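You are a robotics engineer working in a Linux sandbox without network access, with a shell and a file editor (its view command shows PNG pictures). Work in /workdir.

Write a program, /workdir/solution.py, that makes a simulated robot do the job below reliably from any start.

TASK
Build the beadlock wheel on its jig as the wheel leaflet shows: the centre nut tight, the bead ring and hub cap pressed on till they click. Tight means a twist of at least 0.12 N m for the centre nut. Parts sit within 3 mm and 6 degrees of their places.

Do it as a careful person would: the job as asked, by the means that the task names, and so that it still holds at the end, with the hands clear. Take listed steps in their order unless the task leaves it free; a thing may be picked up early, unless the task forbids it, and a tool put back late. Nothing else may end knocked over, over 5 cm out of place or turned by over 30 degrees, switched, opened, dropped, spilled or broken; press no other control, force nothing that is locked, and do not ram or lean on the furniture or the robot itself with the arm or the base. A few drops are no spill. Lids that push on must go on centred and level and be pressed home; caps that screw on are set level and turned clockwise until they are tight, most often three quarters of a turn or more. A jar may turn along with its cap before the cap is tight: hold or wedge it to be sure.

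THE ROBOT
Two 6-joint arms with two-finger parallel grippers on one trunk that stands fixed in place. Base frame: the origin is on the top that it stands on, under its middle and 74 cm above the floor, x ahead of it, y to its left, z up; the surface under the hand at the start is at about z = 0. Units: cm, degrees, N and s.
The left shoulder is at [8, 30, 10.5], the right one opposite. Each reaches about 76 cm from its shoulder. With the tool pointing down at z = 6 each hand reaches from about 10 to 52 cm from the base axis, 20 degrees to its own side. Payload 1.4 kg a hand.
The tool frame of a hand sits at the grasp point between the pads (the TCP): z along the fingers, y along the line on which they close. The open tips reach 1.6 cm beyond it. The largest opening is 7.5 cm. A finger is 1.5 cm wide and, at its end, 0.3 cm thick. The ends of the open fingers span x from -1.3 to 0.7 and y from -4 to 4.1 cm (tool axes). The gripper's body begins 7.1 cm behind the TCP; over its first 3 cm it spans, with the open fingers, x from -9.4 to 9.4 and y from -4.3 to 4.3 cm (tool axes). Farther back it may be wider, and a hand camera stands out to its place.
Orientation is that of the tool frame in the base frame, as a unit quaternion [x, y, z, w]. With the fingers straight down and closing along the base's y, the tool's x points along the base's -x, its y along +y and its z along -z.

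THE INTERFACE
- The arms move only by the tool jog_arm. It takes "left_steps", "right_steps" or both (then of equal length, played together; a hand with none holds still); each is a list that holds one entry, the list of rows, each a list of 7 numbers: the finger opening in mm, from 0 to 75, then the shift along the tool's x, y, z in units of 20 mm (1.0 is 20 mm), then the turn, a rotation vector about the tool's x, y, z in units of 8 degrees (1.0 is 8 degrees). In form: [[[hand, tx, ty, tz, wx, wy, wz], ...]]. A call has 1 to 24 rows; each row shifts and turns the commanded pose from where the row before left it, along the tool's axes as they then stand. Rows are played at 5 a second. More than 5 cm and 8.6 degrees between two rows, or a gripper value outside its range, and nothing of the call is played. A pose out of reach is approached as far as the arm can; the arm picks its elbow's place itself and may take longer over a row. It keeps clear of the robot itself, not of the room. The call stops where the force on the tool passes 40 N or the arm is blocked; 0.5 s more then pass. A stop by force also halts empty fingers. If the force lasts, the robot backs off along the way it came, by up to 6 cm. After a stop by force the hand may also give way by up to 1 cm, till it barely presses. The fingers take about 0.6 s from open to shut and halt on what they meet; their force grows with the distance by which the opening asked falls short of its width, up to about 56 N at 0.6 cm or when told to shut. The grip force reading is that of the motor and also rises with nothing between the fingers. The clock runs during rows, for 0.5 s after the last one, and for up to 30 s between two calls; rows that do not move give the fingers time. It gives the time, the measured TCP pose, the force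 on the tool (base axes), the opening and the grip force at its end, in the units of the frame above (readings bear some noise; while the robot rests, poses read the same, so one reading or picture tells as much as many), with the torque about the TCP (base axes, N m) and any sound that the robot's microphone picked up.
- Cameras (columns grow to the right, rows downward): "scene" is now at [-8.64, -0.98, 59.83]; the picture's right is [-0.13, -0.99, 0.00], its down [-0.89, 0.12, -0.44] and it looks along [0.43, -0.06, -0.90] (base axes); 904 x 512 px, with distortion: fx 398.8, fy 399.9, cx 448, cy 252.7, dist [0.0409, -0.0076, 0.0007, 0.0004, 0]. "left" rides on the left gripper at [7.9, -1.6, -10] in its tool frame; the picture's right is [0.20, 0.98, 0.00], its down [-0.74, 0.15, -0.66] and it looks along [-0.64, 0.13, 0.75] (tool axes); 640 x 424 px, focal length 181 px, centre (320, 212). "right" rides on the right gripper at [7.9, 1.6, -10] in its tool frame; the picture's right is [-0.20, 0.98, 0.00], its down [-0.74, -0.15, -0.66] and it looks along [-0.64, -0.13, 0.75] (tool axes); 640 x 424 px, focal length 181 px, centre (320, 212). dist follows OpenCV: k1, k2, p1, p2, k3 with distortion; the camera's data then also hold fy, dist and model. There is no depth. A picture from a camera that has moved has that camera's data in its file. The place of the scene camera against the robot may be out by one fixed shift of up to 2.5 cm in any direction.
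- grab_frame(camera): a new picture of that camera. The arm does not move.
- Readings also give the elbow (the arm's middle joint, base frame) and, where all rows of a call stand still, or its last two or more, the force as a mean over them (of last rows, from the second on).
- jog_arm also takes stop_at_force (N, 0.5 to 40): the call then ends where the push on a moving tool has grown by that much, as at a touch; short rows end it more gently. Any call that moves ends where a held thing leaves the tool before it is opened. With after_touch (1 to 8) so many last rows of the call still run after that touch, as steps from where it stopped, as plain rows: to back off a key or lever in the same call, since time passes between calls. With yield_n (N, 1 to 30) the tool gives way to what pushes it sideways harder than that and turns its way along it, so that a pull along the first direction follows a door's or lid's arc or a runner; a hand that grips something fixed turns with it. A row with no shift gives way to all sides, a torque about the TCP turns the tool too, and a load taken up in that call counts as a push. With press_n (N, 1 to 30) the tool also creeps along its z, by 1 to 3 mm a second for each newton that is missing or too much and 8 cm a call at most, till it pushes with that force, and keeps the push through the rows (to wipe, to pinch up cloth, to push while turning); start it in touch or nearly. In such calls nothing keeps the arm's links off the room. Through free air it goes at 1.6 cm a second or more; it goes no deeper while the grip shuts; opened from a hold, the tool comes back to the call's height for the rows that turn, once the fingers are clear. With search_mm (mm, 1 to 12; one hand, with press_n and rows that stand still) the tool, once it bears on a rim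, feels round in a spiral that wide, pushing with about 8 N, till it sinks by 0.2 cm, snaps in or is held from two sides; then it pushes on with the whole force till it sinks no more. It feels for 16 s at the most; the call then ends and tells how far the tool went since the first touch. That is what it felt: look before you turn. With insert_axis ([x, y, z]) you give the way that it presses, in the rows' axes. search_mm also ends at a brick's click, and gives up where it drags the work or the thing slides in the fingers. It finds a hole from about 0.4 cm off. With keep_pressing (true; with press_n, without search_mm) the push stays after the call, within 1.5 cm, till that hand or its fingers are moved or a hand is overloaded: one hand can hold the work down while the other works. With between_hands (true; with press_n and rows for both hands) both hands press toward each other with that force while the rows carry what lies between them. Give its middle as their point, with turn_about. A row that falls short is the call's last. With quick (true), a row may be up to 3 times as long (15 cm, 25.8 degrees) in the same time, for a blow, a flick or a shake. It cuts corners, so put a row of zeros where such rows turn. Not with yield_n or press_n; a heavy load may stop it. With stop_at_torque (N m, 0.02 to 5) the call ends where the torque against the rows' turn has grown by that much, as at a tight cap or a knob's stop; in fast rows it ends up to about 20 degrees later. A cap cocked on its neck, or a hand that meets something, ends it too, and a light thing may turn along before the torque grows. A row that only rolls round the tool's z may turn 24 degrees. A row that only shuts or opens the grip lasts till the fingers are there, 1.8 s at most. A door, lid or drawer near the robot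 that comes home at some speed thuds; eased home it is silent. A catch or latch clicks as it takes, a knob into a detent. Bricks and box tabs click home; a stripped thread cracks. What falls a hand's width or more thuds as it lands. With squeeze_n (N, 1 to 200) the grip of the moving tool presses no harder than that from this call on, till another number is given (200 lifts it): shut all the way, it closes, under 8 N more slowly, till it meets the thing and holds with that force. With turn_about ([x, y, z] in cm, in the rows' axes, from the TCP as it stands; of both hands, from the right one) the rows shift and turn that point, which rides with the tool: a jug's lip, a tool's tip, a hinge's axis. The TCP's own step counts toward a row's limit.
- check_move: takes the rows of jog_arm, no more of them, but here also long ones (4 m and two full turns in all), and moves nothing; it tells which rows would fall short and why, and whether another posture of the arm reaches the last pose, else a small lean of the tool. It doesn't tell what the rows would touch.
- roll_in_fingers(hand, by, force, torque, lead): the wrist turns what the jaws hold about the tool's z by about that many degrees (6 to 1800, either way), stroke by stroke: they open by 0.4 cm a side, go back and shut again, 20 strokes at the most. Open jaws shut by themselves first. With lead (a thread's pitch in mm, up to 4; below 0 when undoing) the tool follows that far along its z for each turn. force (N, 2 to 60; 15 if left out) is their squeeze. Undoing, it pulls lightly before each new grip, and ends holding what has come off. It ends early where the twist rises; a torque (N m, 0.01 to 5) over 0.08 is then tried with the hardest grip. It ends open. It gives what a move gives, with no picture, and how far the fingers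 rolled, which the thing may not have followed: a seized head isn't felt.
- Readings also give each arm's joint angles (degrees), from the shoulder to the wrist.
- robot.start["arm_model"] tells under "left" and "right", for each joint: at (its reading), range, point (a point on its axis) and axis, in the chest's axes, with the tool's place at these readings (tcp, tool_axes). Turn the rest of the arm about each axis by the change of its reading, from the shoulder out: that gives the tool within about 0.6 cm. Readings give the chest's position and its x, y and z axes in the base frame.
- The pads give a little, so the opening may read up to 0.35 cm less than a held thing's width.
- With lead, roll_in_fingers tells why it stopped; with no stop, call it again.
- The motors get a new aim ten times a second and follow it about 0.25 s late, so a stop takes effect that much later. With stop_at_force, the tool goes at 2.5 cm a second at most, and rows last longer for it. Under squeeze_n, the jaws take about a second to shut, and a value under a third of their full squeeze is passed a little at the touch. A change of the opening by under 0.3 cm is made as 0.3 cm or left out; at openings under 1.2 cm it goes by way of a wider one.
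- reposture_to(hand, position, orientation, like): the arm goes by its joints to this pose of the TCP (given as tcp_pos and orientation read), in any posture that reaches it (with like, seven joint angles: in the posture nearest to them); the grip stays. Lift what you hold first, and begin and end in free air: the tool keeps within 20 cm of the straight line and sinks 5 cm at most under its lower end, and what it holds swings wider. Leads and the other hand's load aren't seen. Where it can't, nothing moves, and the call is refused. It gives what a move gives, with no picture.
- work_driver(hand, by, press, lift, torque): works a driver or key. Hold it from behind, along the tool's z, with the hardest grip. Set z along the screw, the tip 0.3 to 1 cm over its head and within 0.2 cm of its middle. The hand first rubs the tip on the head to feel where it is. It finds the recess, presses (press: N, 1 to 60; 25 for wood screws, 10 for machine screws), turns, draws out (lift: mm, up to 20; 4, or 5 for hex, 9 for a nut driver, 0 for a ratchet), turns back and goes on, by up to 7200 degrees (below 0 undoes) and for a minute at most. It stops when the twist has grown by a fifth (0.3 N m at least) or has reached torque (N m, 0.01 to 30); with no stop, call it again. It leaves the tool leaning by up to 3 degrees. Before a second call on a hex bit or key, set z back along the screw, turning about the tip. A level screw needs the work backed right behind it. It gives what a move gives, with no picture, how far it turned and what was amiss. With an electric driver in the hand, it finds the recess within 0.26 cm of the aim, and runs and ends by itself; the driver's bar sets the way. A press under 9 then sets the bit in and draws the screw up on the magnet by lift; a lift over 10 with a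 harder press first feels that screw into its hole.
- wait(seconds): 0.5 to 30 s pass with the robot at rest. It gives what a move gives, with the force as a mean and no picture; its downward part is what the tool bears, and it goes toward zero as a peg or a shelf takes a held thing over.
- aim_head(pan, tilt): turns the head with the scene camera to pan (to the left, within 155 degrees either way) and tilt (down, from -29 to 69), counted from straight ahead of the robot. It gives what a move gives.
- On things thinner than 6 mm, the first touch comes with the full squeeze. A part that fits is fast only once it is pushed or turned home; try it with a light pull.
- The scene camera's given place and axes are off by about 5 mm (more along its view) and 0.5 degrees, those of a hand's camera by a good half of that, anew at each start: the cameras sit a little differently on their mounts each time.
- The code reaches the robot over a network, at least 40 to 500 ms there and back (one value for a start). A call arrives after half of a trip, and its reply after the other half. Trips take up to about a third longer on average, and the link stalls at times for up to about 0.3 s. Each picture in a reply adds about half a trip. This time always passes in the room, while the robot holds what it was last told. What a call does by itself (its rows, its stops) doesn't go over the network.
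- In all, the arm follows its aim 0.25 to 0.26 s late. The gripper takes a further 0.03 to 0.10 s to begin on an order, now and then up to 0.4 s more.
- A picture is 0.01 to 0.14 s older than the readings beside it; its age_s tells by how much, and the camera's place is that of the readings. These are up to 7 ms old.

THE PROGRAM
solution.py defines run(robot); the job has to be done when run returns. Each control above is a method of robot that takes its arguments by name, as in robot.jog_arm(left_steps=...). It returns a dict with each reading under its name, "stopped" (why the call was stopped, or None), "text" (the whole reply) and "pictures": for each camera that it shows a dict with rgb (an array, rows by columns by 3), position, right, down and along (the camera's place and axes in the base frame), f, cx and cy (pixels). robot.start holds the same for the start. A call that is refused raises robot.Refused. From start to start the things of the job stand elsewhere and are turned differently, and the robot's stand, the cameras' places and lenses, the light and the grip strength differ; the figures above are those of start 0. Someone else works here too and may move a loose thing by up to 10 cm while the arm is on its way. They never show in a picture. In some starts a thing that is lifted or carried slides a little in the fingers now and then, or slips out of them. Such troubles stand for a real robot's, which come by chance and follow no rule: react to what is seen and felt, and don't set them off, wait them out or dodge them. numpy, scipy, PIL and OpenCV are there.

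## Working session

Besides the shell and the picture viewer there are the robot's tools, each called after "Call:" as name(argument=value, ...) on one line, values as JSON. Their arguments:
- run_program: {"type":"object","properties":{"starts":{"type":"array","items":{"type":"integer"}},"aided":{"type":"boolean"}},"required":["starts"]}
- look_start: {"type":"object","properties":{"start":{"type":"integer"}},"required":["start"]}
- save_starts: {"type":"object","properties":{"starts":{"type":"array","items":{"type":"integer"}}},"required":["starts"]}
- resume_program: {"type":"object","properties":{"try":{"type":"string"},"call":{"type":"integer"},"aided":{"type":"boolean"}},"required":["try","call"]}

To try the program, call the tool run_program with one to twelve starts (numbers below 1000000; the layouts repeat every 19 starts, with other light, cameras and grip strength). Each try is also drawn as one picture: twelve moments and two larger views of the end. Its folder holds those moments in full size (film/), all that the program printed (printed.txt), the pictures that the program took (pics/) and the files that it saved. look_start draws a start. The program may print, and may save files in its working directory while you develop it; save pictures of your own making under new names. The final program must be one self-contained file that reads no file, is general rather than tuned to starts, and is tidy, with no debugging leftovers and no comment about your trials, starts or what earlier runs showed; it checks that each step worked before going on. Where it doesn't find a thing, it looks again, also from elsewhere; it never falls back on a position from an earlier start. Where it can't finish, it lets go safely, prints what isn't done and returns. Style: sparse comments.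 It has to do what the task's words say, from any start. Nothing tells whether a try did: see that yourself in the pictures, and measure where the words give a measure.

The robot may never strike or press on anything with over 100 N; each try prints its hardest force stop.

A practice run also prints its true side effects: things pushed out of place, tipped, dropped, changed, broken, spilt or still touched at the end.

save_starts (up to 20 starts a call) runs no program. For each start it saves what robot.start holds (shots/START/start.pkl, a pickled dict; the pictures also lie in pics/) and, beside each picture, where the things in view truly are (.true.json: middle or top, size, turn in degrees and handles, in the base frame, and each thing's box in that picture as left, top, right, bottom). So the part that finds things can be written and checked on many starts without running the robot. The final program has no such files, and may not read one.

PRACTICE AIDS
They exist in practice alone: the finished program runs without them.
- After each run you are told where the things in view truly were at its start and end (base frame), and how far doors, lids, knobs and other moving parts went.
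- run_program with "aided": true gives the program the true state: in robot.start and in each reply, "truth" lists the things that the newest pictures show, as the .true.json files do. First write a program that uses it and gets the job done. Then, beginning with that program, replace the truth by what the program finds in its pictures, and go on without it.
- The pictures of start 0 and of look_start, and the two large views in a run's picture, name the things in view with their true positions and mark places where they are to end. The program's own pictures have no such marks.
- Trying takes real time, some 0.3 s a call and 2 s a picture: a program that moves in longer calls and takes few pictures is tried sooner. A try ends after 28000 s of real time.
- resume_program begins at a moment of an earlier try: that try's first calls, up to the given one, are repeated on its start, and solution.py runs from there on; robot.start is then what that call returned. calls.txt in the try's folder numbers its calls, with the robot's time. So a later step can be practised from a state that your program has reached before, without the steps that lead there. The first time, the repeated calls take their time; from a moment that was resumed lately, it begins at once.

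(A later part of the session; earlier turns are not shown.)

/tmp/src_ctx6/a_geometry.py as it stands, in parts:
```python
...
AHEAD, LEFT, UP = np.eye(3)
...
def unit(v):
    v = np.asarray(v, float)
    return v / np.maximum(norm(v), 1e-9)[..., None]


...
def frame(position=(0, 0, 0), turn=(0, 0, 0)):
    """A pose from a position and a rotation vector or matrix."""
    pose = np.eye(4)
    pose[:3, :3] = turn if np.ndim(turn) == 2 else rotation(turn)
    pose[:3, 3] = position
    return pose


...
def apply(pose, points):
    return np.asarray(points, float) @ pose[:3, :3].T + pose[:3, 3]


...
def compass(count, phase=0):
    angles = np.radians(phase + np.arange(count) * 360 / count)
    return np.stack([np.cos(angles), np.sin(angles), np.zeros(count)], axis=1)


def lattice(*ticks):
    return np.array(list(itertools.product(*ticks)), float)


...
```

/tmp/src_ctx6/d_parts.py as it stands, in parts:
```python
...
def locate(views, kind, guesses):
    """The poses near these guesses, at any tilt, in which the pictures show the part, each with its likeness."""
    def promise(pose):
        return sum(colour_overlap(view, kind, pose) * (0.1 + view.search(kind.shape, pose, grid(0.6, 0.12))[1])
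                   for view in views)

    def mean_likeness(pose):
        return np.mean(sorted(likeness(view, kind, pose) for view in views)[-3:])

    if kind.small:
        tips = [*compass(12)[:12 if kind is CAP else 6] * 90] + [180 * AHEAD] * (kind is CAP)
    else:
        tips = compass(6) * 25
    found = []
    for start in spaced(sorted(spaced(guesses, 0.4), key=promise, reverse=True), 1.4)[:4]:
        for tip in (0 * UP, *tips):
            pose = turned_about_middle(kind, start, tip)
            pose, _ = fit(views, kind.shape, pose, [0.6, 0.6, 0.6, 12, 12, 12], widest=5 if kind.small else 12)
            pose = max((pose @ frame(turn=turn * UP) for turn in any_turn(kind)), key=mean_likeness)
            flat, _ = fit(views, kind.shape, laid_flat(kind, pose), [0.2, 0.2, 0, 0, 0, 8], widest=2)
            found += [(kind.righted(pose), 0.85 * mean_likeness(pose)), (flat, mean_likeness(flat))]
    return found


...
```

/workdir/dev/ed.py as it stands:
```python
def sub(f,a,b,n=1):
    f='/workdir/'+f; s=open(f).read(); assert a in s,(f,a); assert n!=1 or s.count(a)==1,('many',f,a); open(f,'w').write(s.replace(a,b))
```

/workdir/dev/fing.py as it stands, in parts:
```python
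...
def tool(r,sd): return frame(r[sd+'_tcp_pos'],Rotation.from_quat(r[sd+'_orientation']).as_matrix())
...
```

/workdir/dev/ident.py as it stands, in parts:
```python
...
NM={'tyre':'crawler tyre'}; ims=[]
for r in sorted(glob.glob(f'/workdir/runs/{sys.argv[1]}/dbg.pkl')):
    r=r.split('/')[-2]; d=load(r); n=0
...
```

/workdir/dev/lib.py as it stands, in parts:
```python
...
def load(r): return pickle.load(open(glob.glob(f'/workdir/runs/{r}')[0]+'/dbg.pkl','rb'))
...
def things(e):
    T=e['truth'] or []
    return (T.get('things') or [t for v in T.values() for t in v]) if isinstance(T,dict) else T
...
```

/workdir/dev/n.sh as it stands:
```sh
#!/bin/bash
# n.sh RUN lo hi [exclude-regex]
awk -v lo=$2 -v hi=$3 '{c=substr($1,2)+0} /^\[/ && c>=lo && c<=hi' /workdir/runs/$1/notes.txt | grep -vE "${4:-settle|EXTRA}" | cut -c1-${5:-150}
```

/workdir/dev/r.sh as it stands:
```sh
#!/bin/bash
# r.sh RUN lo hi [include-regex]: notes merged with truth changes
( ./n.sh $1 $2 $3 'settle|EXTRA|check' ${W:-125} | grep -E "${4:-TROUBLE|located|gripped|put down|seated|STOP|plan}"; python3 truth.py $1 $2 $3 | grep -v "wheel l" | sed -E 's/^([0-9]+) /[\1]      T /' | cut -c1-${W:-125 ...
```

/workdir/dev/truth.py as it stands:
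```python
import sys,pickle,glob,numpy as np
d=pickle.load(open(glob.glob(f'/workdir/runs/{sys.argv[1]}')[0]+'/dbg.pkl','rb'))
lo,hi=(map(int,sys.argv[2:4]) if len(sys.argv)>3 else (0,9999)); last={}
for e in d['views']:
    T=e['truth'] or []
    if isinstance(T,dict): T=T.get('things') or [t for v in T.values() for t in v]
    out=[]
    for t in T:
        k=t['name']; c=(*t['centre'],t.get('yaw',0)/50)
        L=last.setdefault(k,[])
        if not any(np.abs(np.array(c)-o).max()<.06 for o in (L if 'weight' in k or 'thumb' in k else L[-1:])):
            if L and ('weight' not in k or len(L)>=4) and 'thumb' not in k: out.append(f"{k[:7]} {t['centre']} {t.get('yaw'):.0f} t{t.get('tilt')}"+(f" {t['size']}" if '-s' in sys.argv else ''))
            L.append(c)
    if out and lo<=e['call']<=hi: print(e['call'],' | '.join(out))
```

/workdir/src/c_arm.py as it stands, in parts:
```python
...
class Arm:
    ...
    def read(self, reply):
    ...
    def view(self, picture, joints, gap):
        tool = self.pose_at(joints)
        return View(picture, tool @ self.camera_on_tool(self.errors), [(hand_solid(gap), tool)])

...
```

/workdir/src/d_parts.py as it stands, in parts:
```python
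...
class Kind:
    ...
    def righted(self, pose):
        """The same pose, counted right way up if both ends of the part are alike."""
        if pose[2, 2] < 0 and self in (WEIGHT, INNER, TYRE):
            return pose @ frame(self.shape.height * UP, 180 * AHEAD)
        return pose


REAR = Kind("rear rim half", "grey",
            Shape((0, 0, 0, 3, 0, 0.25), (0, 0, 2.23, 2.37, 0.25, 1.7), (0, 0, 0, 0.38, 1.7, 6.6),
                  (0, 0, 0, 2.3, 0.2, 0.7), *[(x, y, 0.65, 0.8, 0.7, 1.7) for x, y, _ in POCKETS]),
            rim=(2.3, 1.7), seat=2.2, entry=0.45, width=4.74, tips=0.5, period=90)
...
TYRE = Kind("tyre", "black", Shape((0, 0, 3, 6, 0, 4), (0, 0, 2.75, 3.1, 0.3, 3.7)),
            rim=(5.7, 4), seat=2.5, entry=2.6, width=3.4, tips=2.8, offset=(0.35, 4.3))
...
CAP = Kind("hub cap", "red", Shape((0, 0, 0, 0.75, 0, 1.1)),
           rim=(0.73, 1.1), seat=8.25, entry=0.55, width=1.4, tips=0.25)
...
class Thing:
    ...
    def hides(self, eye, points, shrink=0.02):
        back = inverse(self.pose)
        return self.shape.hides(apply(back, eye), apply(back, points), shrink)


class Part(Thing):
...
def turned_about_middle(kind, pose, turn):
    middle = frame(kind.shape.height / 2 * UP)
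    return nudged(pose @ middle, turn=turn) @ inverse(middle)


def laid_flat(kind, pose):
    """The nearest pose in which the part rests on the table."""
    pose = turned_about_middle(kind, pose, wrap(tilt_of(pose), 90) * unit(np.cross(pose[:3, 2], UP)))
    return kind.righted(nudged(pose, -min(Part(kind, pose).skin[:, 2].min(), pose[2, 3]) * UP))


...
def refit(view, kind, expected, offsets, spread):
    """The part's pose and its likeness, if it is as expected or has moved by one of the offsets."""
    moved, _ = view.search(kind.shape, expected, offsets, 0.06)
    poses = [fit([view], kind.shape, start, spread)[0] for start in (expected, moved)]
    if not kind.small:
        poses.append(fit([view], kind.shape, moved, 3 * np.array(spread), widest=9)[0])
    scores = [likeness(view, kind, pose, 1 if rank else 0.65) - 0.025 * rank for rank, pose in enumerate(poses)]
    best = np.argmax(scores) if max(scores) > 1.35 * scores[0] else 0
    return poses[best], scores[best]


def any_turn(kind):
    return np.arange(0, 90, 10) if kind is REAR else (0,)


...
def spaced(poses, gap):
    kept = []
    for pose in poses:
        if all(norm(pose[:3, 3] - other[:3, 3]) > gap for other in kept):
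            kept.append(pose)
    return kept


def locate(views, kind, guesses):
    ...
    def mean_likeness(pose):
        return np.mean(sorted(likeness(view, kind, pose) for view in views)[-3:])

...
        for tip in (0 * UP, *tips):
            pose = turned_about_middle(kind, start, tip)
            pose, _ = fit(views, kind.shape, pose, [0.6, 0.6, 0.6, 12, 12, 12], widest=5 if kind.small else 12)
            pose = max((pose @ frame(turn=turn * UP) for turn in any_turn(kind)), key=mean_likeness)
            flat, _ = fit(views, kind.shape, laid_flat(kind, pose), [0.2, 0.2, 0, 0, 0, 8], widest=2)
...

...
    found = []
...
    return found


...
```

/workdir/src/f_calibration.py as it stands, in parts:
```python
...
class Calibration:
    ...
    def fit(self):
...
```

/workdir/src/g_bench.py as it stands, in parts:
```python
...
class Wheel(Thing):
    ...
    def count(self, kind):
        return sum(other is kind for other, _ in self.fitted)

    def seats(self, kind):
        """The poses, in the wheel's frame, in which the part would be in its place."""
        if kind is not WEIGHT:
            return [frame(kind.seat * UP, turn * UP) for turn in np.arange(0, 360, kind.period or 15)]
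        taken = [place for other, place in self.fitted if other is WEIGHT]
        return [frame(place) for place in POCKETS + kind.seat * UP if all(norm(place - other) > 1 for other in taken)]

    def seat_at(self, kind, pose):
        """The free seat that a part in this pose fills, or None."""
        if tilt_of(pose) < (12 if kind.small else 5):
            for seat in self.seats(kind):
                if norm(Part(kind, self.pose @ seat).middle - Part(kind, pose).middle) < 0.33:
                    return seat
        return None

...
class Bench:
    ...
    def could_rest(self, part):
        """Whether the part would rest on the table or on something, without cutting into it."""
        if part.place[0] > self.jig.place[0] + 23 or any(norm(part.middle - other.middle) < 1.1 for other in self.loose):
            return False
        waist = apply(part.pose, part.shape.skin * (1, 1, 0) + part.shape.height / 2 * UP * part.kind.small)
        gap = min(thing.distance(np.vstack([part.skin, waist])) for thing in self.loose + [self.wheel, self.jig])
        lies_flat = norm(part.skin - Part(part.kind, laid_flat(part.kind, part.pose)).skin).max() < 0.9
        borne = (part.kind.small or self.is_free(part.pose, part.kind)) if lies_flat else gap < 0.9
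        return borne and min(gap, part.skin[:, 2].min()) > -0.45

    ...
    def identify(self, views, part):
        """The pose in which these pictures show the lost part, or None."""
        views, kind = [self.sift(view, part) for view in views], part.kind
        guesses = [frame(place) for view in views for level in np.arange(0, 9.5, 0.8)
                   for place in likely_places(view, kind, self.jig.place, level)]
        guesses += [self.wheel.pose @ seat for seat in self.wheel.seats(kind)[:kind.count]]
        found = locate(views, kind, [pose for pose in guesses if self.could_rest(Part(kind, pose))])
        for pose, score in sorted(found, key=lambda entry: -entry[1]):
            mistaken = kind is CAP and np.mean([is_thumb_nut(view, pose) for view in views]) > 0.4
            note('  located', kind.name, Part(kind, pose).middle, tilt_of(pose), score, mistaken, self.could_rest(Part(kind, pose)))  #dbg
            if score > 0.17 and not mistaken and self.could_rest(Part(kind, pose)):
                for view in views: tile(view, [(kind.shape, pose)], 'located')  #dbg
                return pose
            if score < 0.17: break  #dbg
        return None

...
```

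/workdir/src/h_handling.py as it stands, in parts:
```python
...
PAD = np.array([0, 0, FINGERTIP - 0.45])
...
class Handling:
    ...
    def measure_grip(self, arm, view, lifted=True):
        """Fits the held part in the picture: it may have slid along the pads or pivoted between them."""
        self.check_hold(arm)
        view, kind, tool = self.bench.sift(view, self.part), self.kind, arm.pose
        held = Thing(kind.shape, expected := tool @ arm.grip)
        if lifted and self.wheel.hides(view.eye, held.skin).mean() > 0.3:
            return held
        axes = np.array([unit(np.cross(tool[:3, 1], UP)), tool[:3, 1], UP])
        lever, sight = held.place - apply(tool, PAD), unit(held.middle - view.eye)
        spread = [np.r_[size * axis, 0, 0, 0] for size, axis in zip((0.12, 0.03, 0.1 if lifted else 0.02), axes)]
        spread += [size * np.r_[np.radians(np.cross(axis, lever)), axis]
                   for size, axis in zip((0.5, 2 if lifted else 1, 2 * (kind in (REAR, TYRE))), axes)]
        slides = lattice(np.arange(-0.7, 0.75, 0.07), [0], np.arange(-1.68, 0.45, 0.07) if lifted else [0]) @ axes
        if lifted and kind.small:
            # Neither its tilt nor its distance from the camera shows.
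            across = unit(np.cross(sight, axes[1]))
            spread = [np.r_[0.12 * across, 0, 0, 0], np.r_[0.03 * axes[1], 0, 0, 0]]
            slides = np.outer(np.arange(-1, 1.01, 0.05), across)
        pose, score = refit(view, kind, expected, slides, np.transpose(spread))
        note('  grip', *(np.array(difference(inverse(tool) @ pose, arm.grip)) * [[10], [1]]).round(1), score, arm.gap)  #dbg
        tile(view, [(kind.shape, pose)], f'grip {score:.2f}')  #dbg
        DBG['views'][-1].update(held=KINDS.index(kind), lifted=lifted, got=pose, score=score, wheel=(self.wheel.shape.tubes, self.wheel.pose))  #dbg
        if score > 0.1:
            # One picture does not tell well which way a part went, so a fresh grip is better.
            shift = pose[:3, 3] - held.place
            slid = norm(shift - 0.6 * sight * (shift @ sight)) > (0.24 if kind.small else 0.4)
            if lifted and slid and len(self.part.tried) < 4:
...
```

```bash
cd /workdir/dev && cat > t.py <<'E'
from ed import sub
D='src/d_parts.py'
sub(D,'''    if kind.small:
        tips = [*compass(12)[:12 if kind is CAP else 6] * 90] + [180 * AHEAD] * (kind is CAP)
    else:
        tips = compass(6) * 25
    found = []
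    for start in spaced(sorted(spaced(guesses, 0.4), key=promise, reverse=True), 1.4)[:4]:
        for tip in (0 * UP, *tips):
            pose = turned_about_middle(kind, start, tip)
            pose, _ = fit(views, kind.shape, pose, [0.6, 0.6, 0.6, 12, 12, 12], widest=5 if kind.small else 12)
            pose = max((pose @ frame(turn=turn * UP) for turn in any_turn(kind)), key=mean_likeness)
            flat, _ = fit(views, kind.shape, laid_flat(kind, pose), [0.2, 0.2, 0, 0, 0, 8], widest=2)
            found += [(kind.righted(pose), 0.85 * mean_likeness(pose)), (flat, mean_likeness(flat))]
    return found
''','''    def tipped(start, tips):
        for tip in (0 * UP, *tips):
            pose = turned_about_middle(kind, start, tip)
            pose, _ = fit(views, kind.shape, pose, [0.6, 0.6, 0.6, 12, 12, 12], widest=5 if kind.small else 12)
            pose = max((pose @ frame(turn=turn * UP) for turn in any_turn(kind)), key=mean_likeness)
            flat, _ = fit(views, kind.shape, laid_flat(kind, pose), [0.2, 0.2, 0, 0, 0, 8], widest=2)
            yield kind.righted(pose), 0.85 * mean_likeness(pose)
            yield flat, mean_likeness(flat)

    toppled = [*compass(12) * 90, 180 * AHEAD] if kind is CAP else compass(12)[:6] * 90
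    found = []
    for guess in spaced(sorted(spaced(guesses, 0.4), key=promise, reverse=True), 1.4)[:4]:
        found += tipped(guess, toppled if kind.small else compass(6) * 25)
    for phase in (30, 0) if found and not kind.small else ():
        best, score = max(found, key=lambda entry: entry[1])
        if score < 0.25:
            found += tipped(best, compass(6, phase) * 20)
    return found
''')
E
python3 t.py; (timeout 500 python3 ident.py '034_start12' 'tyre' 2 > /tmp/m1 2>&1 & timeout 500 python3 ident.py '034_start1[4567]' 'front|bead' 4 > /tmp/m2 2>&1; wait; cat /tmp/m1 /tmp/m2 | sed -E 's/ +/ /g' | cut -c1-150)
```

```text
start12 250 truth [32.8 -1.3 5.6] 46 OK tyre [32.84 -1.31 5.44] 46.19 0.30 False True 21
start12 260 truth [32.8 -1.3 5.6] 46 no tyre [32.54 -1.73 4.99] 19.20 0.09 False True 25
start14 348 truth [37.6 7.2 1. ] 0 OK front rim half [37.82 7.35 1. ] 0.00 0.36 False True 16
start14 370 truth [37.7 7.1 1. ] 0 OK front rim half [37.83 7.2 1. ] 0.00 0.28 False True 18
start15 341 truth [39.6 7.7 1. ] 0 OK front rim half [39.63 7.69 1. ] 0.00 0.42 False True 17
start15 405 truth [42.6 -1.5 0.5] 180 no bead ring [42.65 -1.59 0.45] 18.01 0.15 False False 12
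start15 417 truth [42.6 -1.5 0.5] 180 OK bead ring [42.27 -1.82 0.7 ] 13.39 0.17 False True 12
start15 436 truth [42.9 -1.5 0.5] 180 OK bead ring [42.6 -2.41 1.18] 7.01 0.19 False True 12
start16 358 truth [23. 3.1 8.8] 38 no front rim half [ 6.61 -21.97 1. ] 0.00 0.11 False True 21
start16 369 truth [23. 3.1 8.8] 38 no front rim half [ 7.37 -21. 2.64] 6.69 0.10 False False 17
start16 379 truth [23. 3.1 8.8] 38 no front rim half [-0.46 -3.48 -0.1 ] 27.98 0.12 False False 15
start16 390 truth [23. 3.1 8.8] 38 no front rim half [26.63 0.05 1. ] 0.00 0.17 False False 18
start17 331 truth [27.9 4. 7.1] 4 OK front rim half [28. 4.07 7.4 ] 7.00 0.20 False True 21
```

```bash
cd /workdir/dev && cat > t.py <<'E'
from ed import sub
G='src/g_bench.py'
sub(G,'''        guesses += [self.wheel.pose @ seat for seat in self.wheel.seats(kind)[:kind.count]]
''','''        guesses += self.wheel.perches(kind)
''')
sub(G,'''    def seat_at(self, kind, pose):''','''    def perches(self, kind):
        """Poses in which a fallen part may have come to rest on the wheel: in its place, or leaning outward."""
        poses = self.seats(kind)[:kind.count]
        if not kind.small:
            for way, (out, tilt, z) in itertools.product(compass(12), lattice((0.5, 1), (25, 45), np.arange(1, 9, 0.7))):
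                upright = frame(out * kind.shape.radius * way + z * UP)
                poses.append(turned_about_middle(kind, upright, tilt * np.cross(UP, way)))
        return [self.pose @ pose for pose in poses]

    def seat_at(self, kind, pose):''')
E
python3 t.py; (timeout 500 python3 ident.py '034_start1[27]' 'tyre' 2 > /tmp/m1 2>&1 & timeout 550 python3 ident.py '034_start16' 'front' 12 > /tmp/m2 2>&1; wait; cat /tmp/m1 /tmp/m2 | sed -E 's/ +/ /g' | cut -c1-150)
```

```text
start12 250 truth [32.8 -1.3 5.6] 46 OK tyre [32.9 -1.26 5.43] 46.39 0.31 False True 29
start12 260 truth [32.8 -1.3 5.6] 46 OK tyre [32.88 -1.26 5.38] 47.20 0.25 False True 31
start17 235 truth [33. 7.8 4.8] 35 OK tyre [32.94 7.82 4.78] 35.07 0.28 False True 28
start17 258 truth [33.1 7.8 4.8] 35 OK tyre [33.05 7.81 4.73] 35.42 0.25 False True 38
start16 358 truth [23. 3.1 8.8] 38 no front rim half [22.79 2.94 9.28] 42.15 0.16 False True 25
start16 369 truth [23. 3.1 8.8] 38 no front rim half [ 7.37 -21. 2.64] 6.69 0.10 False False 22
start16 379 truth [23. 3.1 8.8] 38 OK front rim half [23.36 2.65 8.53] 40.21 0.22 False True 21
start16 390 truth [23. 3.1 8.8] 38 no front rim half [23.06 3.39 8.72] 34.41 0.17 False True 22
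start16 399 truth [23. 3.1 8.8] 38 OK front rim half [22.95 2.93 8.98] 36.21 0.25 False True 31
start16 408 truth [23. 3.1 8.8] 38 no front rim half [25.9 6.54 0.45] 37.62 0.17 False False 23
start16 418 truth [23. 3.1 8.8] 38 OK front rim half [22.81 2.87 9.21] 37.15 0.27 False True 21
start16 428 truth [23. 3.1 8.8] 38 no front rim half [23.03 2.95 9.14] 37.28 0.15 False True 25
start16 438 truth [23. 3.1 8.8] 38 no front rim half [21.4 5.34 0.05] 17.67 0.17 False False 22
start16 449 truth [23. 3.1 8.8] 38 OK front rim half [25.75 -0.54 1.4 ] 20.93 0.19 False True 23
start16 475 truth [24. 9.1 6.7] 32 no front rim half [23.56 8.57 7.36] 3.92 0.13 False True 16
start16 487 truth [24. 9.1 6.7] 32 no front rim half [ 6.95 -25.75 -0.42] 18.02 0.17 False False 24
```

```bash
cd /workdir/dev && cat > t.py <<'E'
from ed import sub
G='src/g_bench.py'
sub(G,'''            return False
        waist =''','''            return False
        if not part.kind.small and self.wheel.hides(part.middle + 50 * UP, part.skin).mean() > 0.6:
            return False
        waist =''')
E
python3 t.py; timeout 500 python3 ident.py '034_start16' 'tyre|inner' 2 | sed -E 's/ +/ /g' | cut -c1-150 & timeout 500 python3 ident.py '034_start6' 'front' 1 | sed -E 's/ +/ /g' | cut -c1-150; wait; cd .. && ./build.sh dev
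```

```text
_start6 540 truth [24.5 -0.5 6.1] 0 OK front rim half [24.52 -0.41 6.41] 2.56 0.29 False True 20
start16 295 truth [24.4 3.5 3.8] 0 OK inner ring [24.49 3.5 3.82] 1.85 0.25 False True 25
start16 322 truth [24.3 3.5 4.5] 0 OK tyre [24.35 3.54 4.49] 1.60 0.25 False True 34
1976 solution.py
```

Call:
run_program(starts=[20,25,30,32,35,37], aided=true)

```text
start 20: the program ran to its end; ended at 888 s after 441 calls; force stops 0; side effects: none; picture: runs/036_start20/film.png
truly, at the start (base frame, cm): rear rim half middle [44.6, -46.6, 3.3], turned -96.0 degrees; brass weight middle [37.4, -42.9, 1.1], turned -75.0 degrees; brass weight middle [28.6, -27.7, 1.1], turned -169.0 degrees; brass weight middle [33.1, -45.4, 1.1], turned 6.0 degrees; brass weight middle [32.9, -24.8, 1.1], turned 17.0 degrees; inner ring middle [11.8, -10.4, 1.3], turned 78.0 degrees; crawler tyre middle [38.9, -15.1, 2.0], turned -93.0 degrees; front rim half middle [14.5, -53.4, 1.0], turned 60.0 degrees; bead ring middle [26.2, -48.7, 0.5], turned -144.0 degrees; centre nut middle [42.7, -36.6, 0.5], turned 167.0 degrees; hub cap middle [38.8, -39.4, 0.6], turned 13.0 degrees; output gear middle [37.2, 30.4, 0.9], turned -90.0 degrees; gearbox cover middle [41.7, 12.4, 1.7], turned -90.0 degrees; gearbox leaflet middle [63.1, 13.4, 13.3], turned -90.0 degrees; thumb nut middle [42.2, 1.9, 0.6], turned -90.0 degrees; thumb nut middle [42.2, -3.1, 0.6], turned -90.0 degrees
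truly, at the end (base frame, cm): crawler tyre middle [29.2, -36.1, 4.5], turned -120.0 degrees; front rim half middle [29.2, -36.1, 6.1], turned 90.0 degrees; bead ring middle [29.2, -36.1, 7.0], turned -113.0 degrees; centre nut middle [29.2, -36.1, 7.6], turned 164.0 degrees; hub cap middle [29.2, -36.1, 8.8], turned -16.0 degrees; output gear middle [37.2, 30.4, 0.9], turned -90.0 degrees; gearbox cover middle [41.7, 12.4, 1.7], turned -90.0 degrees; scrap tray middle [30.2, -2.1, 1.1], turned -90.0 degrees; thumb nut middle [42.2, -3.1, 0.6], turned -90.0 degrees; thumb nut middle [42.2, 1.9, 0.6], turned -90.0 degrees; wheel leaflet middle [60.3, -41.2, 13.3], turned -90.0 degrees; gearbox leaflet middle [63.1, 13.4, 13.3], turned -90.0 degrees
Trouble: stopped in row 6 (right hand): the held thing left the tool; the commanded pose is now the measured one.
Trouble: stopped in row 10 (right hand): the held thing left the tool; the commanded pose is now the measured one.
The wheel is built.
calls 441 pics 76 cpu 66

start 25: the program ran to its end; ended at 1134 s after 691 calls; force stops 0; side effects: none; picture: runs/036_start25/film.png
truly, at the start (base frame, cm): rear rim half middle [18.5, 16.5, 3.3], turned 40.0 degrees; brass weight middle [31.4, -1.3, 1.1], turned -33.0 degrees; brass weight middle [19.6, -8.9, 1.1], turned 163.0 degrees; brass weight middle [13.5, -13.0, 1.1], turned -103.0 degrees; brass weight middle [6.1, -15.3, 1.1], turned -5.0 degrees; inner ring middle [37.9, 24.4, 1.3], turned -14.0 degrees; crawler tyre middle [35.9, 12.6, 2.0], turned 91.0 degrees; front rim half middle [41.4, -1.5, 1.0], turned 3.0 degrees; bead ring middle [33.9, -16.1, 0.5], turned -107.0 degrees; centre nut middle [19.5, 8.7, 0.5], turned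 55.0 degrees; hub cap middle [14.3, -1.0, 0.6], turned -112.0 degrees; thumb nut middle [37.2, 31.9, 0.6], turned -90.0 degrees; thumb nut middle [37.2, 36.9, 0.6], turned -90.0 degrees; scrap tray middle [25.2, 32.9, 1.1], turned -90.0 degrees; gearbox cover middle [36.7, 47.4, 1.7], turned -90.0 degrees; gearbox leaflet middle [58.1, 48.4, 13.3], turned -90.0 degrees
truly, at the end (base frame, cm): rear rim half middle [24.2, -1.1, 5.5], turned 0.0 degrees; brass weight middle [23.1, -2.2, 4.0], turned 8.0 degrees; brass weight middle [25.2, 0.0, 4.0], turned 108.0 degrees; inner ring middle [24.2, -1.1, 3.8], turned -54.0 degrees; crawler tyre middle [24.2, -1.2, 4.5], turned 63.0 degrees; front rim half middle [24.2, -1.1, 6.1], turned 17.0 degrees; bead ring middle [24.2, -1.1, 6.9], turned -142.0 degrees; centre nut middle [24.2, -1.1, 7.6], turned 34.0 degrees; hub cap middle [24.2, -1.1, 8.8], turned 26.0 degrees; scrap tray middle [25.2, 32.9, 1.1], turned -90.0 degrees; thumb nut middle [37.2, 31.9, 0.6], turned -90.0 degrees; thumb nut middle [37.2, 36.9, 0.6], turned -90.0 degrees; gearbox cover middle [36.7, 47.4, 1.7], turned -90.0 degrees; gearbox leaflet middle [58.1, 48.4, 13.3], turned -90.0 degrees; output gear middle [32.2, 65.4, 0.9], turned -90.0 degrees
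Trouble: a move is out of the right arm's reach.
The wheel is built.
calls 691 pics 82 cpu 57

start 30: the program ran to its end; ended at 908 s after 415 calls; force stops 0; side effects: none; picture: runs/036_start30/film.png
truly, at the start (base frame, cm): rear rim half middle [2.9, -11.2, 3.3], turned -38.0 degrees; brass weight middle [15.5, 5.9, 1.1], turned 169.0 degrees; brass weight middle [39.7, -6.4, 1.1], turned -10.0 degrees; brass weight middle [33.5, -8.2, 1.1], turned 178.0 degrees; brass weight middle [28.0, -37.1, 1.1], turned -58.0 degrees; inner ring middle [24.1, 10.1, 1.3], turned -120.0 degrees; crawler tyre middle [37.2, 4.4, 2.0], turned -156.0 degrees; front rim half middle [33.2, -14.4, 1.0], turned -98.0 degrees; bead ring middle [23.6, -0.8, 0.5], turned -49.0 degrees; centre nut middle [24.7, -22.6, 0.5], turned -111.0 degrees; hub cap middle [43.8, -13.6, 0.6], turned 124.0 degrees; thumb nut middle [37.2, 26.9, 0.6], turned -90.0 degrees; gearbox cover middle [36.7, 37.4, 1.7], turned -90.0 degrees; thumb nut middle [37.2, 21.9, 0.6], turned -90.0 degrees; scrap tray middle [25.2, 22.9, 1.1], turned -90.0 degrees; gearbox leaflet middle [58.1, 38.4, 13.3], turned -90.0 degrees
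truly, at the end (base frame, cm): inner ring middle [24.1, -11.1, 3.8], turned -149.0 degrees; crawler tyre middle [24.2, -11.1, 4.5], turned -153.0 degrees; front rim half middle [24.1, -11.2, 6.1], turned -152.0 degrees; bead ring middle [24.1, -11.2, 6.9], turned -66.0 degrees; centre nut middle [24.2, -11.1, 7.6], turned -74.0 degrees; hub cap middle [24.2, -11.1, 8.8], turned 108.0 degrees; scrap tray middle [25.2, 22.9, 1.1], turned -90.0 degrees; gearbox cover middle [36.7, 37.4, 1.7], turned -90.0 degrees; thumb nut middle [37.2, 26.9, 0.6], turned -90.0 degrees; thumb nut middle [37.2, 21.9, 0.6], turned -90.0 degrees; output gear middle [32.2, 55.4, 0.9], turned -90.0 degrees; gearbox leaflet middle [58.1, 38.4, 13.3], turned -90.0 degrees; wheel leaflet middle [58.2, -12.1, 13.3], turned -90.0 degrees
The wheel is built.
calls 415 pics 65 cpu 32

start 32: the program ran to its end; ended at 966 s after 495 calls; force stops 0; side effects: none; picture: runs/036_start32/film.png
truly, at the start (base frame, cm): rear rim half middle [14.9, 5.5, 3.3], turned -49.0 degrees; brass weight middle [41.7, 4.6, 1.1], turned -75.0 degrees; brass weight middle [7.5, 14.8, 1.1], turned 23.0 degrees; brass weight middle [10.1, -16.8, 1.1], turned -116.0 degrees; brass weight middle [32.5, -3.4, 1.1], turned -134.0 degrees; inner ring middle [23.0, 15.4, 1.3], turned 107.0 degrees; crawler tyre middle [35.1, 14.6, 2.0], turned 166.0 degrees; front rim half middle [13.4, -4.7, 1.0], turned -153.0 degrees; bead ring middle [33.6, -14.6, 0.5], turned 30.0 degrees; centre nut middle [25.2, 8.3, 0.5], turned 95.0 degrees; hub cap middle [18.0, -21.8, 0.6], turned -46.0 degrees; thumb nut middle [37.2, 31.9, 0.6], turned -90.0 degrees; thumb nut middle [37.2, 36.9, 0.6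], turned -90.0 degrees; scrap tray middle [25.2, 32.9, 1.1], turned -90.0 degrees; gearbox cover middle [36.7, 47.4, 1.7], turned -90.0 degrees; gearbox leaflet middle [58.1, 48.4, 13.3], turned -90.0 degrees
truly, at the end (base frame, cm): rear rim half middle [24.2, -1.1, 5.5], turned -90.0 degrees; brass weight middle [23.1, 0.0, 4.0], turned -11.0 degrees; brass weight middle [23.1, -2.1, 4.0], turned -74.0 degrees; brass weight middle [25.2, -2.1, 4.0], turned -93.0 degrees; inner ring middle [24.2, -1.0, 3.8], turned 61.0 degrees; crawler tyre middle [24.2, -1.0, 4.5], turned 164.0 degrees; front rim half middle [24.1, -1.0, 6.1], turned -31.0 degrees; bead ring middle [24.1, -1.0, 7.0], turned 58.0 degrees; centre nut middle [24.2, -1.1, 7.6], turned 79.0 degrees; hub cap middle [24.1, -1.1, 8.9], turned -169.0 degrees; scrap tray middle [25.2, 32.9, 1.1], turned -90.0 degrees; thumb nut middle [37.2, 31.9, 0.6], turned -90.0 degrees; thumb nut middle [37.2, 36.9, 0.6], turned -90.0 degrees; gearbox cover middle [36.7, 47.4, 1.7], turned -90.0 degrees; gearbox leaflet middle [58.1, 48.4, 13.3], turned -90.0 degrees; output gear middle [32.2, 65.4, 0.9], turned -90.0 degrees
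The wheel is built.
calls 495 pics 73 cpu 47

start 35: the program ran to its end; ended at 886 s after 456 calls; force stops 0; side effects: none; picture: runs/036_start35/film.png
truly, at the start (base frame, cm): rear rim half middle [27.4, 16.2, 3.3], turned -40.0 degrees; brass weight middle [35.4, -4.1, 1.1], turned -40.0 degrees; brass weight middle [30.9, -3.2, 1.1], turned 119.0 degrees; brass weight middle [44.8, -5.2, 1.1], turned -3.0 degrees; brass weight middle [16.3, 7.9, 1.1], turned -1.0 degrees; inner ring middle [14.5, 22.8, 1.3], turned -150.0 degrees; crawler tyre middle [40.4, 17.6, 2.0], turned -179.0 degrees; front rim half middle [10.1, 1.4, 1.0], turned -138.0 degrees; bead ring middle [24.0, -7.6, 0.5], turned 69.0 degrees; centre nut middle [28.5, -14.5, 0.5], turned -74.0 degrees; hub cap middle [11.1, 14.8, 0.6], turned 89.0 degrees; thumb nut middle [37.2, 36.9, 0.6], turned -90.0 degrees; thumb nut middle [37.2, 41.9, 0.6], turned -90.0 degrees; scrap tray middle [25.2, 37.9, 1.1], turned -90.0 degrees; gearbox cover middle [36.7, 52.4, 1.7], turned -90.0 degrees; gearbox leaflet middle [58.1, 53.4, 13.3], turned -90.0 degrees
truly, at the end (base frame, cm): rear rim half middle [24.2, 3.9, 5.5], turned -90.0 degrees; brass weight middle [23.2, 2.9, 4.0], turned -35.0 degrees; brass weight middle [25.3, 5.0, 4.0], turned 116.0 degrees; inner ring middle [24.2, 3.9, 3.8], turned -77.0 degrees; crawler tyre middle [24.2, 4.0, 4.5], turned 149.0 degrees; front rim half middle [24.2, 3.9, 6.1], turned -35.0 degrees; bead ring middle [24.2, 3.9, 7.0], turned 81.0 degrees; centre nut middle [24.2, 3.9, 7.6], turned -30.0 degrees; hub cap middle [24.2, 3.9, 8.8], turned 73.0 degrees; scrap tray middle [25.2, 37.9, 1.1], turned -90.0 degrees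; thumb nut middle [37.2, 36.9, 0.6], turned -90.0 degrees; thumb nut middle [37.2, 41.9, 0.6], turned -90.0 degrees; gearbox cover middle [36.7, 52.4, 1.7], turned -90.0 degrees; gearbox leaflet middle [58.1, 53.4, 13.3], turned -90.0 degrees
The wheel is built.
calls 456 pics 73 cpu 47

start 37: the program ran to its end; ended at 1070 s after 482 calls; force stops 0; side effects: none; picture: runs/036_start37/film.png
truly, at the start (base frame, cm): rear rim half middle [44.2, -5.6, 3.3], turned 178.0 degrees; brass weight middle [26.3, -5.4, 1.1], turned -78.0 degrees; brass weight middle [24.5, -21.8, 1.1], turned -61.0 degrees; brass weight middle [33.1, -11.0, 1.1], turned 66.0 degrees; brass weight middle [31.9, -14.7, 1.1], turned -130.0 degrees; inner ring middle [29.0, 22.7, 1.3], turned -88.0 degrees; crawler tyre middle [40.6, 9.2, 2.0], turned 135.0 degrees; front rim half middle [20.6, 14.1, 1.0], turned 36.0 degrees; bead ring middle [15.0, -9.4, 0.5], turned 2.0 degrees; centre nut middle [9.0, -1.8, 0.5], turned -74.0 degrees; hub cap middle [36.5, -19.9, 0.6], turned -103.0 degrees; thumb nut middle [42.2, 36.9, 0.6], turned -90.0 degrees; scrap tray middle [30.2, 37.9, 1.1], turned -90.0 degrees; thumb nut middle [42.2, 41.9, 0.6], turned -90.0 degrees; gearbox cover middle [41.7, 52.4, 1.7], turned -90.0 degrees; gearbox leaflet middle [63.1, 53.4, 13.3], turned -90.0 degrees
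truly, at the end (base frame, cm): rear rim half middle [29.2, 3.9, 5.5], turned -180.0 degrees; brass weight middle [30.2, 5.0, 4.0], turned -76.0 degrees; inner ring middle [29.2, 3.9, 3.8], turned -103.0 degrees; crawler tyre middle [29.2, 3.9, 4.5], turned 94.0 degrees; front rim half middle [29.1, 4.0, 6.1], turned -30.0 degrees; bead ring middle [29.1, 4.0, 7.0], turned 45.0 degrees; centre nut middle [29.2, 3.9, 7.6], turned -172.0 degrees; hub cap middle [29.2, 3.9, 8.8], turned -75.0 degrees; scrap tray middle [30.2, 37.9, 1.1], turned -90.0 degrees; thumb nut middle [42.2, 36.9, 0.6], turned -90.0 degrees; gearbox cover middle [41.7, 52.4, 1.7], turned -90.0 degrees
Trouble: the tyre is not where it was.
The wheel is built.
calls 482 pics 80 cpu 77
```

```bash
cd /workdir/dev && cat > health.py <<'E'
"health.py PATTERN: per step: calls/work strokes; press force, twist"
import glob,re,sys
for f in sorted(glob.glob(f'/workdir/runs/{sys.argv[1]}/notes.txt')):
    out=[]; parts=re.split(r'\[(\d+)\] ===== (.*)\n',open(f).read())
    for c,n,t,c2 in zip(parts[1::3],parts[2::3],parts[3::3],parts[4::3]):
        s=n.split()[0][0]+n.split(' the ')[-1][:2]
        if n.startswith(('fit','again')): s=s[1:]+f":{t.count(' work ')}"+''.join(f"s{x[2:]}" for x in re.findall(r'seated .*\] (\S+) ',t) if float(x)<.13)
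        if ' press ' in t: s+=':'+re.findall(r'press (\d+)',t)[-1]+f"/{t.count(' press ')}"
        if ' twist ' in t: s+=':'+re.findall(r'stroke (\d+)',t)[-1]+'/'+','.join(re.findall(r'(\S+) *\]',x)[0] for x in t.split(' twist ')[1:])
        s+=''.join('*'+h[0] for h in re.findall(r"'heard': '(\w+)",t))+'!'*t.count('TROUBLE')+'R'*t.count('RESYNC')
        if not n.startswith('find'): out.append(s)
    print(f.split('/')[-2][-5:],*out)
E
python3 health.py '03[56]_*'; grep -n "=====" ../runs/036_start25/notes.txt | cut -d: -f2 | tr '\n' ' ' | sed 's/===== //g; s/fit the //g'
```

```text
art19 re:1 br:2 br:2 br:2 br:2 in:2 ty:3 fr:4 be:1 pbe:22/5*s ce:2 tce:2153/0.3 hu:2s08 phu:10/2*s
art20 ag:0! ag:0! ag:0! ag:0! ag:0! ag:0! ag:0! ag:0!
art21 re:1 br:2 br:2 br:2 br:2 in:2 ty:0! ag:3 fr:4 be:1 pbe:22/5*s ce:2 tce:2187/0.28 hu:1 phu:10/2*s
art22 re:1 br:2 br:2 br:2 br:2 in:2 ty:3 fr:4 be:1 pbe:22/5*s ce:2 tce:2169/0.38 hu:2 phu:10/2*s
art25 re:1 br:2 br:0! ag:0! ag:0! ag:0! ag:0! ag:0! ag:0! ag:0! ag:0!
art29 re:1 br:3 br:2 br:2s09 br:2 in:2 ty:0! ag:3 fr:0! ag:4s07 be:2 pbe:22/5*s ce:2 tce:2163/0.26 hu:2 phu:10/2*s
art20 re:1 br:2 br:2 br:0! ag:2 br:2 in:3 ty:0! ag:3 fr:4 be:1 pbe:22/5*s ce:2 tce:2162/0.3 hu:2 phu:10/2*s
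art25 re:1 br:4 br:2 br:2 br:2 in:2 ty:3 fr:4s11 be:8! ag:1 pbe:22/5*s ce:2 tce:2201/0.33 hu:2 phu:10/2*s
art30 re:1 br:2 br:2 br:2 br:2 in:2 ty:3 fr:4 be:1 pbe:22/5*s ce:2 tce:2181/0.26 hu:2R phu:10/2*s
art32 re:1 br:2 br:2 br:2 br:2 in:3 ty:3 fr:4 be:1 pbe:22/5*s ce:2 tce:2181/0.24 hu:2 phu:6/1*s
art35 re:1 br:2 br:2 br:2 br:3 in:2 ty:3 fr:4 be:1 pbe:22/5*s ce:2 tce:2175/0.21 hu:2 phu:10/2*s
art37 re:1R br:2 br:2 br:2s09 br:2 in:2 ty:0! ag:3 fr:4s08 be:1 pbe:22/5*s ce:2 tce:2190/0.31 hu:2R phu:10/2*s
[0] find the jig [47] rear rim half [66] brass weight [160] brass weight [189] brass weight [335] brass weight [357] inner ring [378] tyre [399] front rim half [426] bead ring [468] again [488] press the bead ring home [502] centre nut [524] tighten the centre nut [632] hub cap [668] press the hub cap home [679] end 
```

```bash
cd /workdir/dev; W=120 ./r.sh 036_start25 426 466 "." | cut -c1-120 | head -40; echo; ./n.sh 036_start25 189 335 'EXTRA' 110 | awk '{print $2,$3,$4,$5}' | sort | uniq -c | sort -rn | head -4; ./n.sh 036_start25 66 335 'EXTRA|check|settle' 110 | grep plan; echo; grep -A1 " twist" ../runs/036_start35/notes.txt | cut -c1-300; W=130 ./r.sh 036_start37 150 260 "track tyre|TROUBLE|located|plan tyre|crawler" | head -12
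```

```text
[426] seated front rim half [-0.2 0.1 -0.1] [-0.1 1.3 -0. ] 0.11 0.11
[426] ===== fit the bead ring
[426] plan bead ring right True 0.88 pitch 0.00 [26. 25. 99. 59. 91. 2.]
[426] T front r [24.2, -1.1, 6.1] 15 t0
[428] track bead ring [-0.01 0.1 0. ] [0. 0. 0.] 0.47 0.47 17
[428] plan bead ring right True 0.38 pitch 0.00 [26. 25. 99. 59. 91. 2.]
[432] gripped 5.61 23.00 [1.8 0.85 1.22]
[433] grip [-0.5 -0. -0.3] [-0. -1. 0.] 0.35 5.61
[436] grip [ 0.7 0.2 -1.5] [-0. -2.8 -0. ] 0.33 5.61
[436] wheel [-0.75 -0.45 -0.06] 2.34 0.22
[436] T bead ri [24.2, -1.2, 7.6] -107 t2
[441] work 0 0.92 -> [ 0.5 -0.3 3.7] [1. 0.7 4.5] 5.61
[442] work 0.17 0.37 -> [ 0.5 -0.6 4. ] [-0.4 -1.5 3. ] 5.61
[443] work 0.34 0.40 -> [-0.3 -0.4 3.6] [1.8 0.2 4.2] 5.61
[444] work 0.51 0.36 -> [-0.1 0. 3.9] [ 0. -0.9 2.3] 5.61
[446] grip [ 0.3 -0.1 -0.3] [ 0.6 -4.4 0. ] 0.41 5.61
[446] wheel [-0.28 -0.43 -0.04] 2.34 0.25
[446] T front r [24.3, -1.2, 6.1] 15 t0 | bead ri [24.3, -1.2, 7.4] -107 t1
[450] grip [-0.2 -0. 0.1] [-0.1 -1. -0. ] 0.44 5.61
[450] wheel [ 0.04 -0.71 -0.08] 2.34 0.30
[450] T bead ri [24.2, -1.2, 7.4] -107 t6
[454] work 0 0.74 -> [0.3 0.3 3.5] [2.1 1.4 4.3] 5.61
[455] work 0.17 0.35 -> [-0.4 -0.2 3.6] [-0.6 -0.1 2.7] 5.61
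[456] work 0.34 0.36 -> [-0.1 -0.2 3.7] [ 0.1 -0.8 2.4] 5.61
[457] work 0.51 0.37 -> [-1.2 0.4 3.6] [0.4 0. 3.1] 5.61
[459] grip [-0.2 -0. -0.2] [ 0.2 -3.2 0. ] 0.47 5.61
[459] wheel [ 0.41 -0.3 -0.12] 2.34 0.17
[459] TROUBLE a move is out of the right arm's reach
[459] T brass w [25.2, -0.1, 4.0] 108 t0 | front r [24.1, -1.2, 6.1] 16 t0 | bead ri [24.1, -1.2, 7.2] -107 t1
[463] put down [ 32.6 -18.57 0. ] 4.00 8.00 [ 0.76 -0.45 3.61] [ 1.2 -0.2 5.8]

     66 check left hand would
     46 check right hand would
      9 check every row is
      2 plan brass weight left
[66] plan brass weight right True 1.31 pitch 0.00 [ 53.  -8. 135.  56.  91.  52.]
[108] plan brass weight right True 8.08 pitch 32.00 [ 63.  14. 127.  73.  98. -11.]
[137] plan brass weight right True 7.36 pitch 32.00 [ 63.  15. 126.  73.  99. -11.]
[163] plan brass weight right True 1.30 pitch 0.00 [ 61.   8. 119.  56.  91. -37.]
[168] plan brass weight right True 0.80 pitch 0.00 [ 61.   8. 119.  56.  91. -37.]
[274] plan brass weight left True 7.65 pitch 32.00 [ 86.  25.  98.  28.  71. -30.]
[314] plan brass weight left True 7.13 pitch 32.00 [ 86.  25.  98.  28.  71. -30.]
[335] plan brass weight right True 1.16 pitch 0.00 [43. 37. 79. 68. 91. 43.]

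[413]   twist [0.   0.   0.1  0.13 0.08 0.13 0.1  0.19 0.17 0.18 0.18 0.27 0.22 0.21] 0.02 1.92 45.70
[417] ===== fit the hub cap
[159] T brass w [28.2, 4.9, 4.0] 91 t0 | brass w [30.3, 2.7, 4.0] -44 t0
[169] T inner r [29.1, 22.7, 1.3] -88 t0
[171] T inner r [29.2, 3.8, 6.8] -106 t2
[173] T inner r [29.3, 4.0, 5.7] -106 t2
[184] plan tyre left True 0.80 pitch 0.00 [23. 38. 73. 73. 92. 24.]
[184] T inner r [29.2, 3.8, 3.8] -104 t0
[186] track tyre [-0.13 -0.03 0. ] [0. 0. 0.] -0.01 -0.01 19
[188] track tyre [ 0.18 -0.15 0. ] [0. 0. 0.] -0.03 -0.03 24
[188] TROUBLE the tyre is not where it was
[202] located tyre [43.28 16.13 2. ] 0.00 0.41 False True
[202] plan tyre left True 0.82 pitch 0.00 [12. 31. 85. 68. 92. 39.]
[204] track tyre [-0.08 -0.09 0. ] [0. 0. 0.] 0.35 0.35 19
```

```bash
cd /workdir/dev && cat > t.py <<'E'
from ed import sub
s=open('/workdir/src/h_handling.py').read()
a=s.index("        axes = np.array([unit(np.cross(tool[:3, 1], UP))"); b=s.index("        pose, score = refit(view, kind, expected, slides")
s=s[:a]+'''        aside, sight = tool[:3, 1], unit(held.middle - view.eye)
        level = unit(np.cross(aside, UP))
        along = unit(np.cross(sight, aside)) if lifted else level
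        swivel = np.r_[np.radians(np.cross(UP, held.place - apply(tool, PAD))), UP]
        spread = [np.r_[0.12 * along, 0, 0, 0], np.r_[0.03 * aside, 0, 0, 0], 2 * swivel * (kind in (REAR, TYRE))]
        if lifted and not kind.small:
            slides = lattice(np.arange(-0.7, 0.75, 0.07), np.arange(-1.68, 0.45, 0.07)) @ [level, UP]
        else:
            slides = np.outer(np.arange(-0.9, 0.91, 0.05), along)
'''+s[b:]
s=s.replace("it may have slid along the pads or pivoted between them.","it may have slid along the pads.")
open('/workdir/src/h_handling.py','w').write(s)
sub('src/d_parts.py',"moved, 3 * np.array(spread), widest=9)","moved, [0.3, 0.3, 0.3, 5, 5, 5], widest=9)")
E
python3 t.py; for p in '029_*' '03[3-6]_*'; do python3 held.py "$p" 2>&1 | grep -v " 0 [0-9]* \[" | cut -c1-130; done
cat > nut.py <<'E'
from lib import *
for r in sorted(glob.glob(f'/workdir/runs/{sys.argv[1]}/dbg.pkl')):
    r=r.split('/')[-2]; d=load(r); tw=[l for l in d['notes'] if ' twist ' in l]
    if not tw: continue
    c=int(tw[-1][1:tw[-1].index(']')]); Y=lambda n,V:next((t['yaw'] for e in V for t in things(e) if t['name']==n),np.nan)
    A=[e for e in d['views'] if e['call']<c][::-1]; B=[e for e in d['views'] if e['call']>c]
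    print(r,(Y('centre nut',A)-Y('rear rim half',A)-Y('centre nut',B)+Y('rear rim half',B))%360,re.sub(' +',' ',tw[-1])[12:110])
E
python3 nut.py '03[56]_*'
```

```text
029_start11 166 inner  true [ 2.8 -0.7 15.3] seen [ 3.  -0.2 14.9] 0.16  slid in the fingers
029_start11 395 hub ca true [ 1.7  0.2 -1. ] seen [ 0.3 -0.1  0.2] 0.08 
029_start5 139 brass  true [-10.1  -5.5  -0. ] seen [ 0.3 -0.1  0. ] 0.09 
029_start9 369 hub ca true [1.2 0.3 0.3] seen [0.2 0.1 0.1] 0.05 
bead r 1 8 [ 0.1 -0.2  0.  -0.2  0.  -0.1 35.8] [0.7 0.4 0.5] 33.0
brass  1 43 [ 0.9 -0.  -0.3 -0.   0.  -0.  30.6] [0.9 0.5 0.6] 15.0
centre 1 3 [ 0.6 -0.3  0.3  0.1  0.   0.1 33.4] [0.9 0.1 0.7] 21.0
front  1 4 [ 0.   0.1  0.3 -0.  -0.1 -0.  23. ] [0.4 0.2 0.3] 21.0
hub ca 1 4 [ 1.4  0.2 -0.5  0.2 -0.   0.1 12.2] [0.3 0.1 0.2] 5.0
inner  1 5 [ 0.4 -0.6  0.4  0.   0.2  0.  32.1] [ 3.   0.3 14.9] 16.0
rear r 1 7 [-0.2  0.  -0.   0.1 -0.   0.1 31.6] [0.2 0.1 0.1] 17.0
tyre 1 4 [-0.6 -0.6  0.4 -0.  -0.   0.1 34.2] [0.1 0.3 0.3] 31.0
033_start4 625 hub ca true [-0.2 -0.4  0.1] seen [-0.2 -0.  -0.1] 0.01 
033_start4 630 hub ca true [ 0.6 -0.2  0.6] seen [ 0. -0.  0.] 0.09 
033_start4 650 hub ca true [ 0.1 -0.7  0.1] seen [-0.2 -0.  -0.1] 0.03 
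033_start4 667 hub ca true [ 0.9  2.2 -0.5] seen [-0.2 -0.1 -0. ] 0.09 
033_start4 670 hub ca true [-0.2  0.1  0.1] seen [ 0.  -0.1  0. ] 0.07 
034_start6 182 brass  true [-1.3  3.1 -0. ] seen [-0.2 -0.1  0. ] 0.09 
034_start6 964 hub ca true [ 268.8 -131.9 -213.5] seen [-0.  -0.1  0. ] 0.06 
035_start19 148 brass  true [-1.8 -3.4 -0. ] seen [-0.3 -0.2 -0. ] 0.07 
035_start19 426 hub ca true [0.9 0.5 0.2] seen [ 0.2 -0.1  0.1] 0.07 
035_start21 196 tyre true [ 1.8 -0.1  1.5] seen [ 3.2 -0.3  1.5] 0.25  slid in the fingers
035_start21 435 hub ca true [ 2.2  0.3 -1.1] seen [ 0.4 -0.1  0.3] 0.06 
035_start22 79 brass  true [1.  4.8 0. ] seen [-0.1 -0.  -0. ] 0.04 
035_start22 407 hub ca true [ 1.4  0.9 -0.8] seen [-0.2  0.1 -0.1] 0.1 
035_start29 469 hub ca true [ 1.8 -0.1 -1.4] seen [ 0.2 -0.1  0.2] 0.06 
036_start25 174 brass  true [-2.1  3.  -0. ] seen [-1.  -0.1 -0. ] 0.03 
036_start37 450 hub ca true [ 1.6  0.5 -1. ] seen [-0.2 -0.  -0.2] 0.06 
bead r 1 21 [-0.1 -0.3  0.2 -0.1  0.  -0.1 37.8] [0.8 0.4 0.5] 13.0
brass  1 106 [ 0.8 -0.  -0.4  0.  -0.   0.  30. ] [1.3 0.3 0.9] 10.0
centre 1 29 [-0.4 -0.1  0.4  0.1  0.   0.  36.3] [0.3 0.2 0.2] 18.0
front  1 16 [-0.  -0.2  0.3 -0.   0.  -0.  22.1] [0.6 0.6 0.4] 12.0
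hub ca 1 15 [ 0.6 -0.1 -0.4 -0.  -0.  -0.   8.5] [0.4 0.2 0.3] 1.0
inner  1 17 [ 0.3 -0.2 -0.1  0.   0.1  0.  31.6] [1.1 0.5 0.7] 27.0
rear r 1 20 [ 0.  -0.1 -0.2  0.  -0.   0.  32. ] [0.2 0.2 0.2] 16.0
tyre 1 17 [-0.9 -0.4  0.3  0.  -0.1  0.1 33.4] [3.2 0.3 2.6] 23.0
035_start19 15.0 [0. 0. 0.06 0.06 0.1 0.08 0.12 0.08 0.16 0.16 0.19 0.26 0.3 ] 0.03 2.09 43.60
035_start21 11.0 [0. 0. 0.07 0.13 0.11 0.17 0.14 0.13 0.14 0.17 0.17 0.16 0.25 0.23 0.28] 0.03 1.93 52.10
035_start22 8.0 [0. 0. 0.06 0.12 0.12 0.2 0.15 0.15 0.34 0.38] 0.02 2.00 52.20
035_start29 3.0 [0. 0. 0.08 0.08 0.11 0.1 0.22 0.19 0.28 0.26] 0.02 2.04 49.90
036_start20 5.0 [0. 0. 0.08 0.22 0.07 0.14 0.19 0.19 0.24 0.23 0.3 ] 0.02 2.02 44.40
036_start25 22.0 [0. 0. 0.06 0.06 0.14 0.11 0.17 0.11 0.15 0.17 0.21 0.33] 0.00 2.07 51.90
036_start30 20.0 [0. 0. 0.05 0.11 0.09 0.09 0.08 0.07 0.15 0.11 0.16 0.14 0.18 0.18 0.21 0.23 0.26] 0.02 1.91 44.70
036_start32 14.0 [ 0. 0. -0.02 0.06 0.09 0.1 0.11 0.09 0.19 0.14 0.16 0.19 0.18 0.23 0.26 0.24] 0.02 1.94 44.60
036_start35 13.0 [0. 0. 0.1 0.13 0.08 0.13 0.1 0.19 0.17 0.18 0.18 0.27 0.22 0.21] 0.02 1.92 45.70
036_start37 13.0 [0. 0. 0.08 0.09 0.16 0.13 0.13 0.14 0.21 0.21 0.2 0.25 0.21 0.31] 0.01 2.07 52.50
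```

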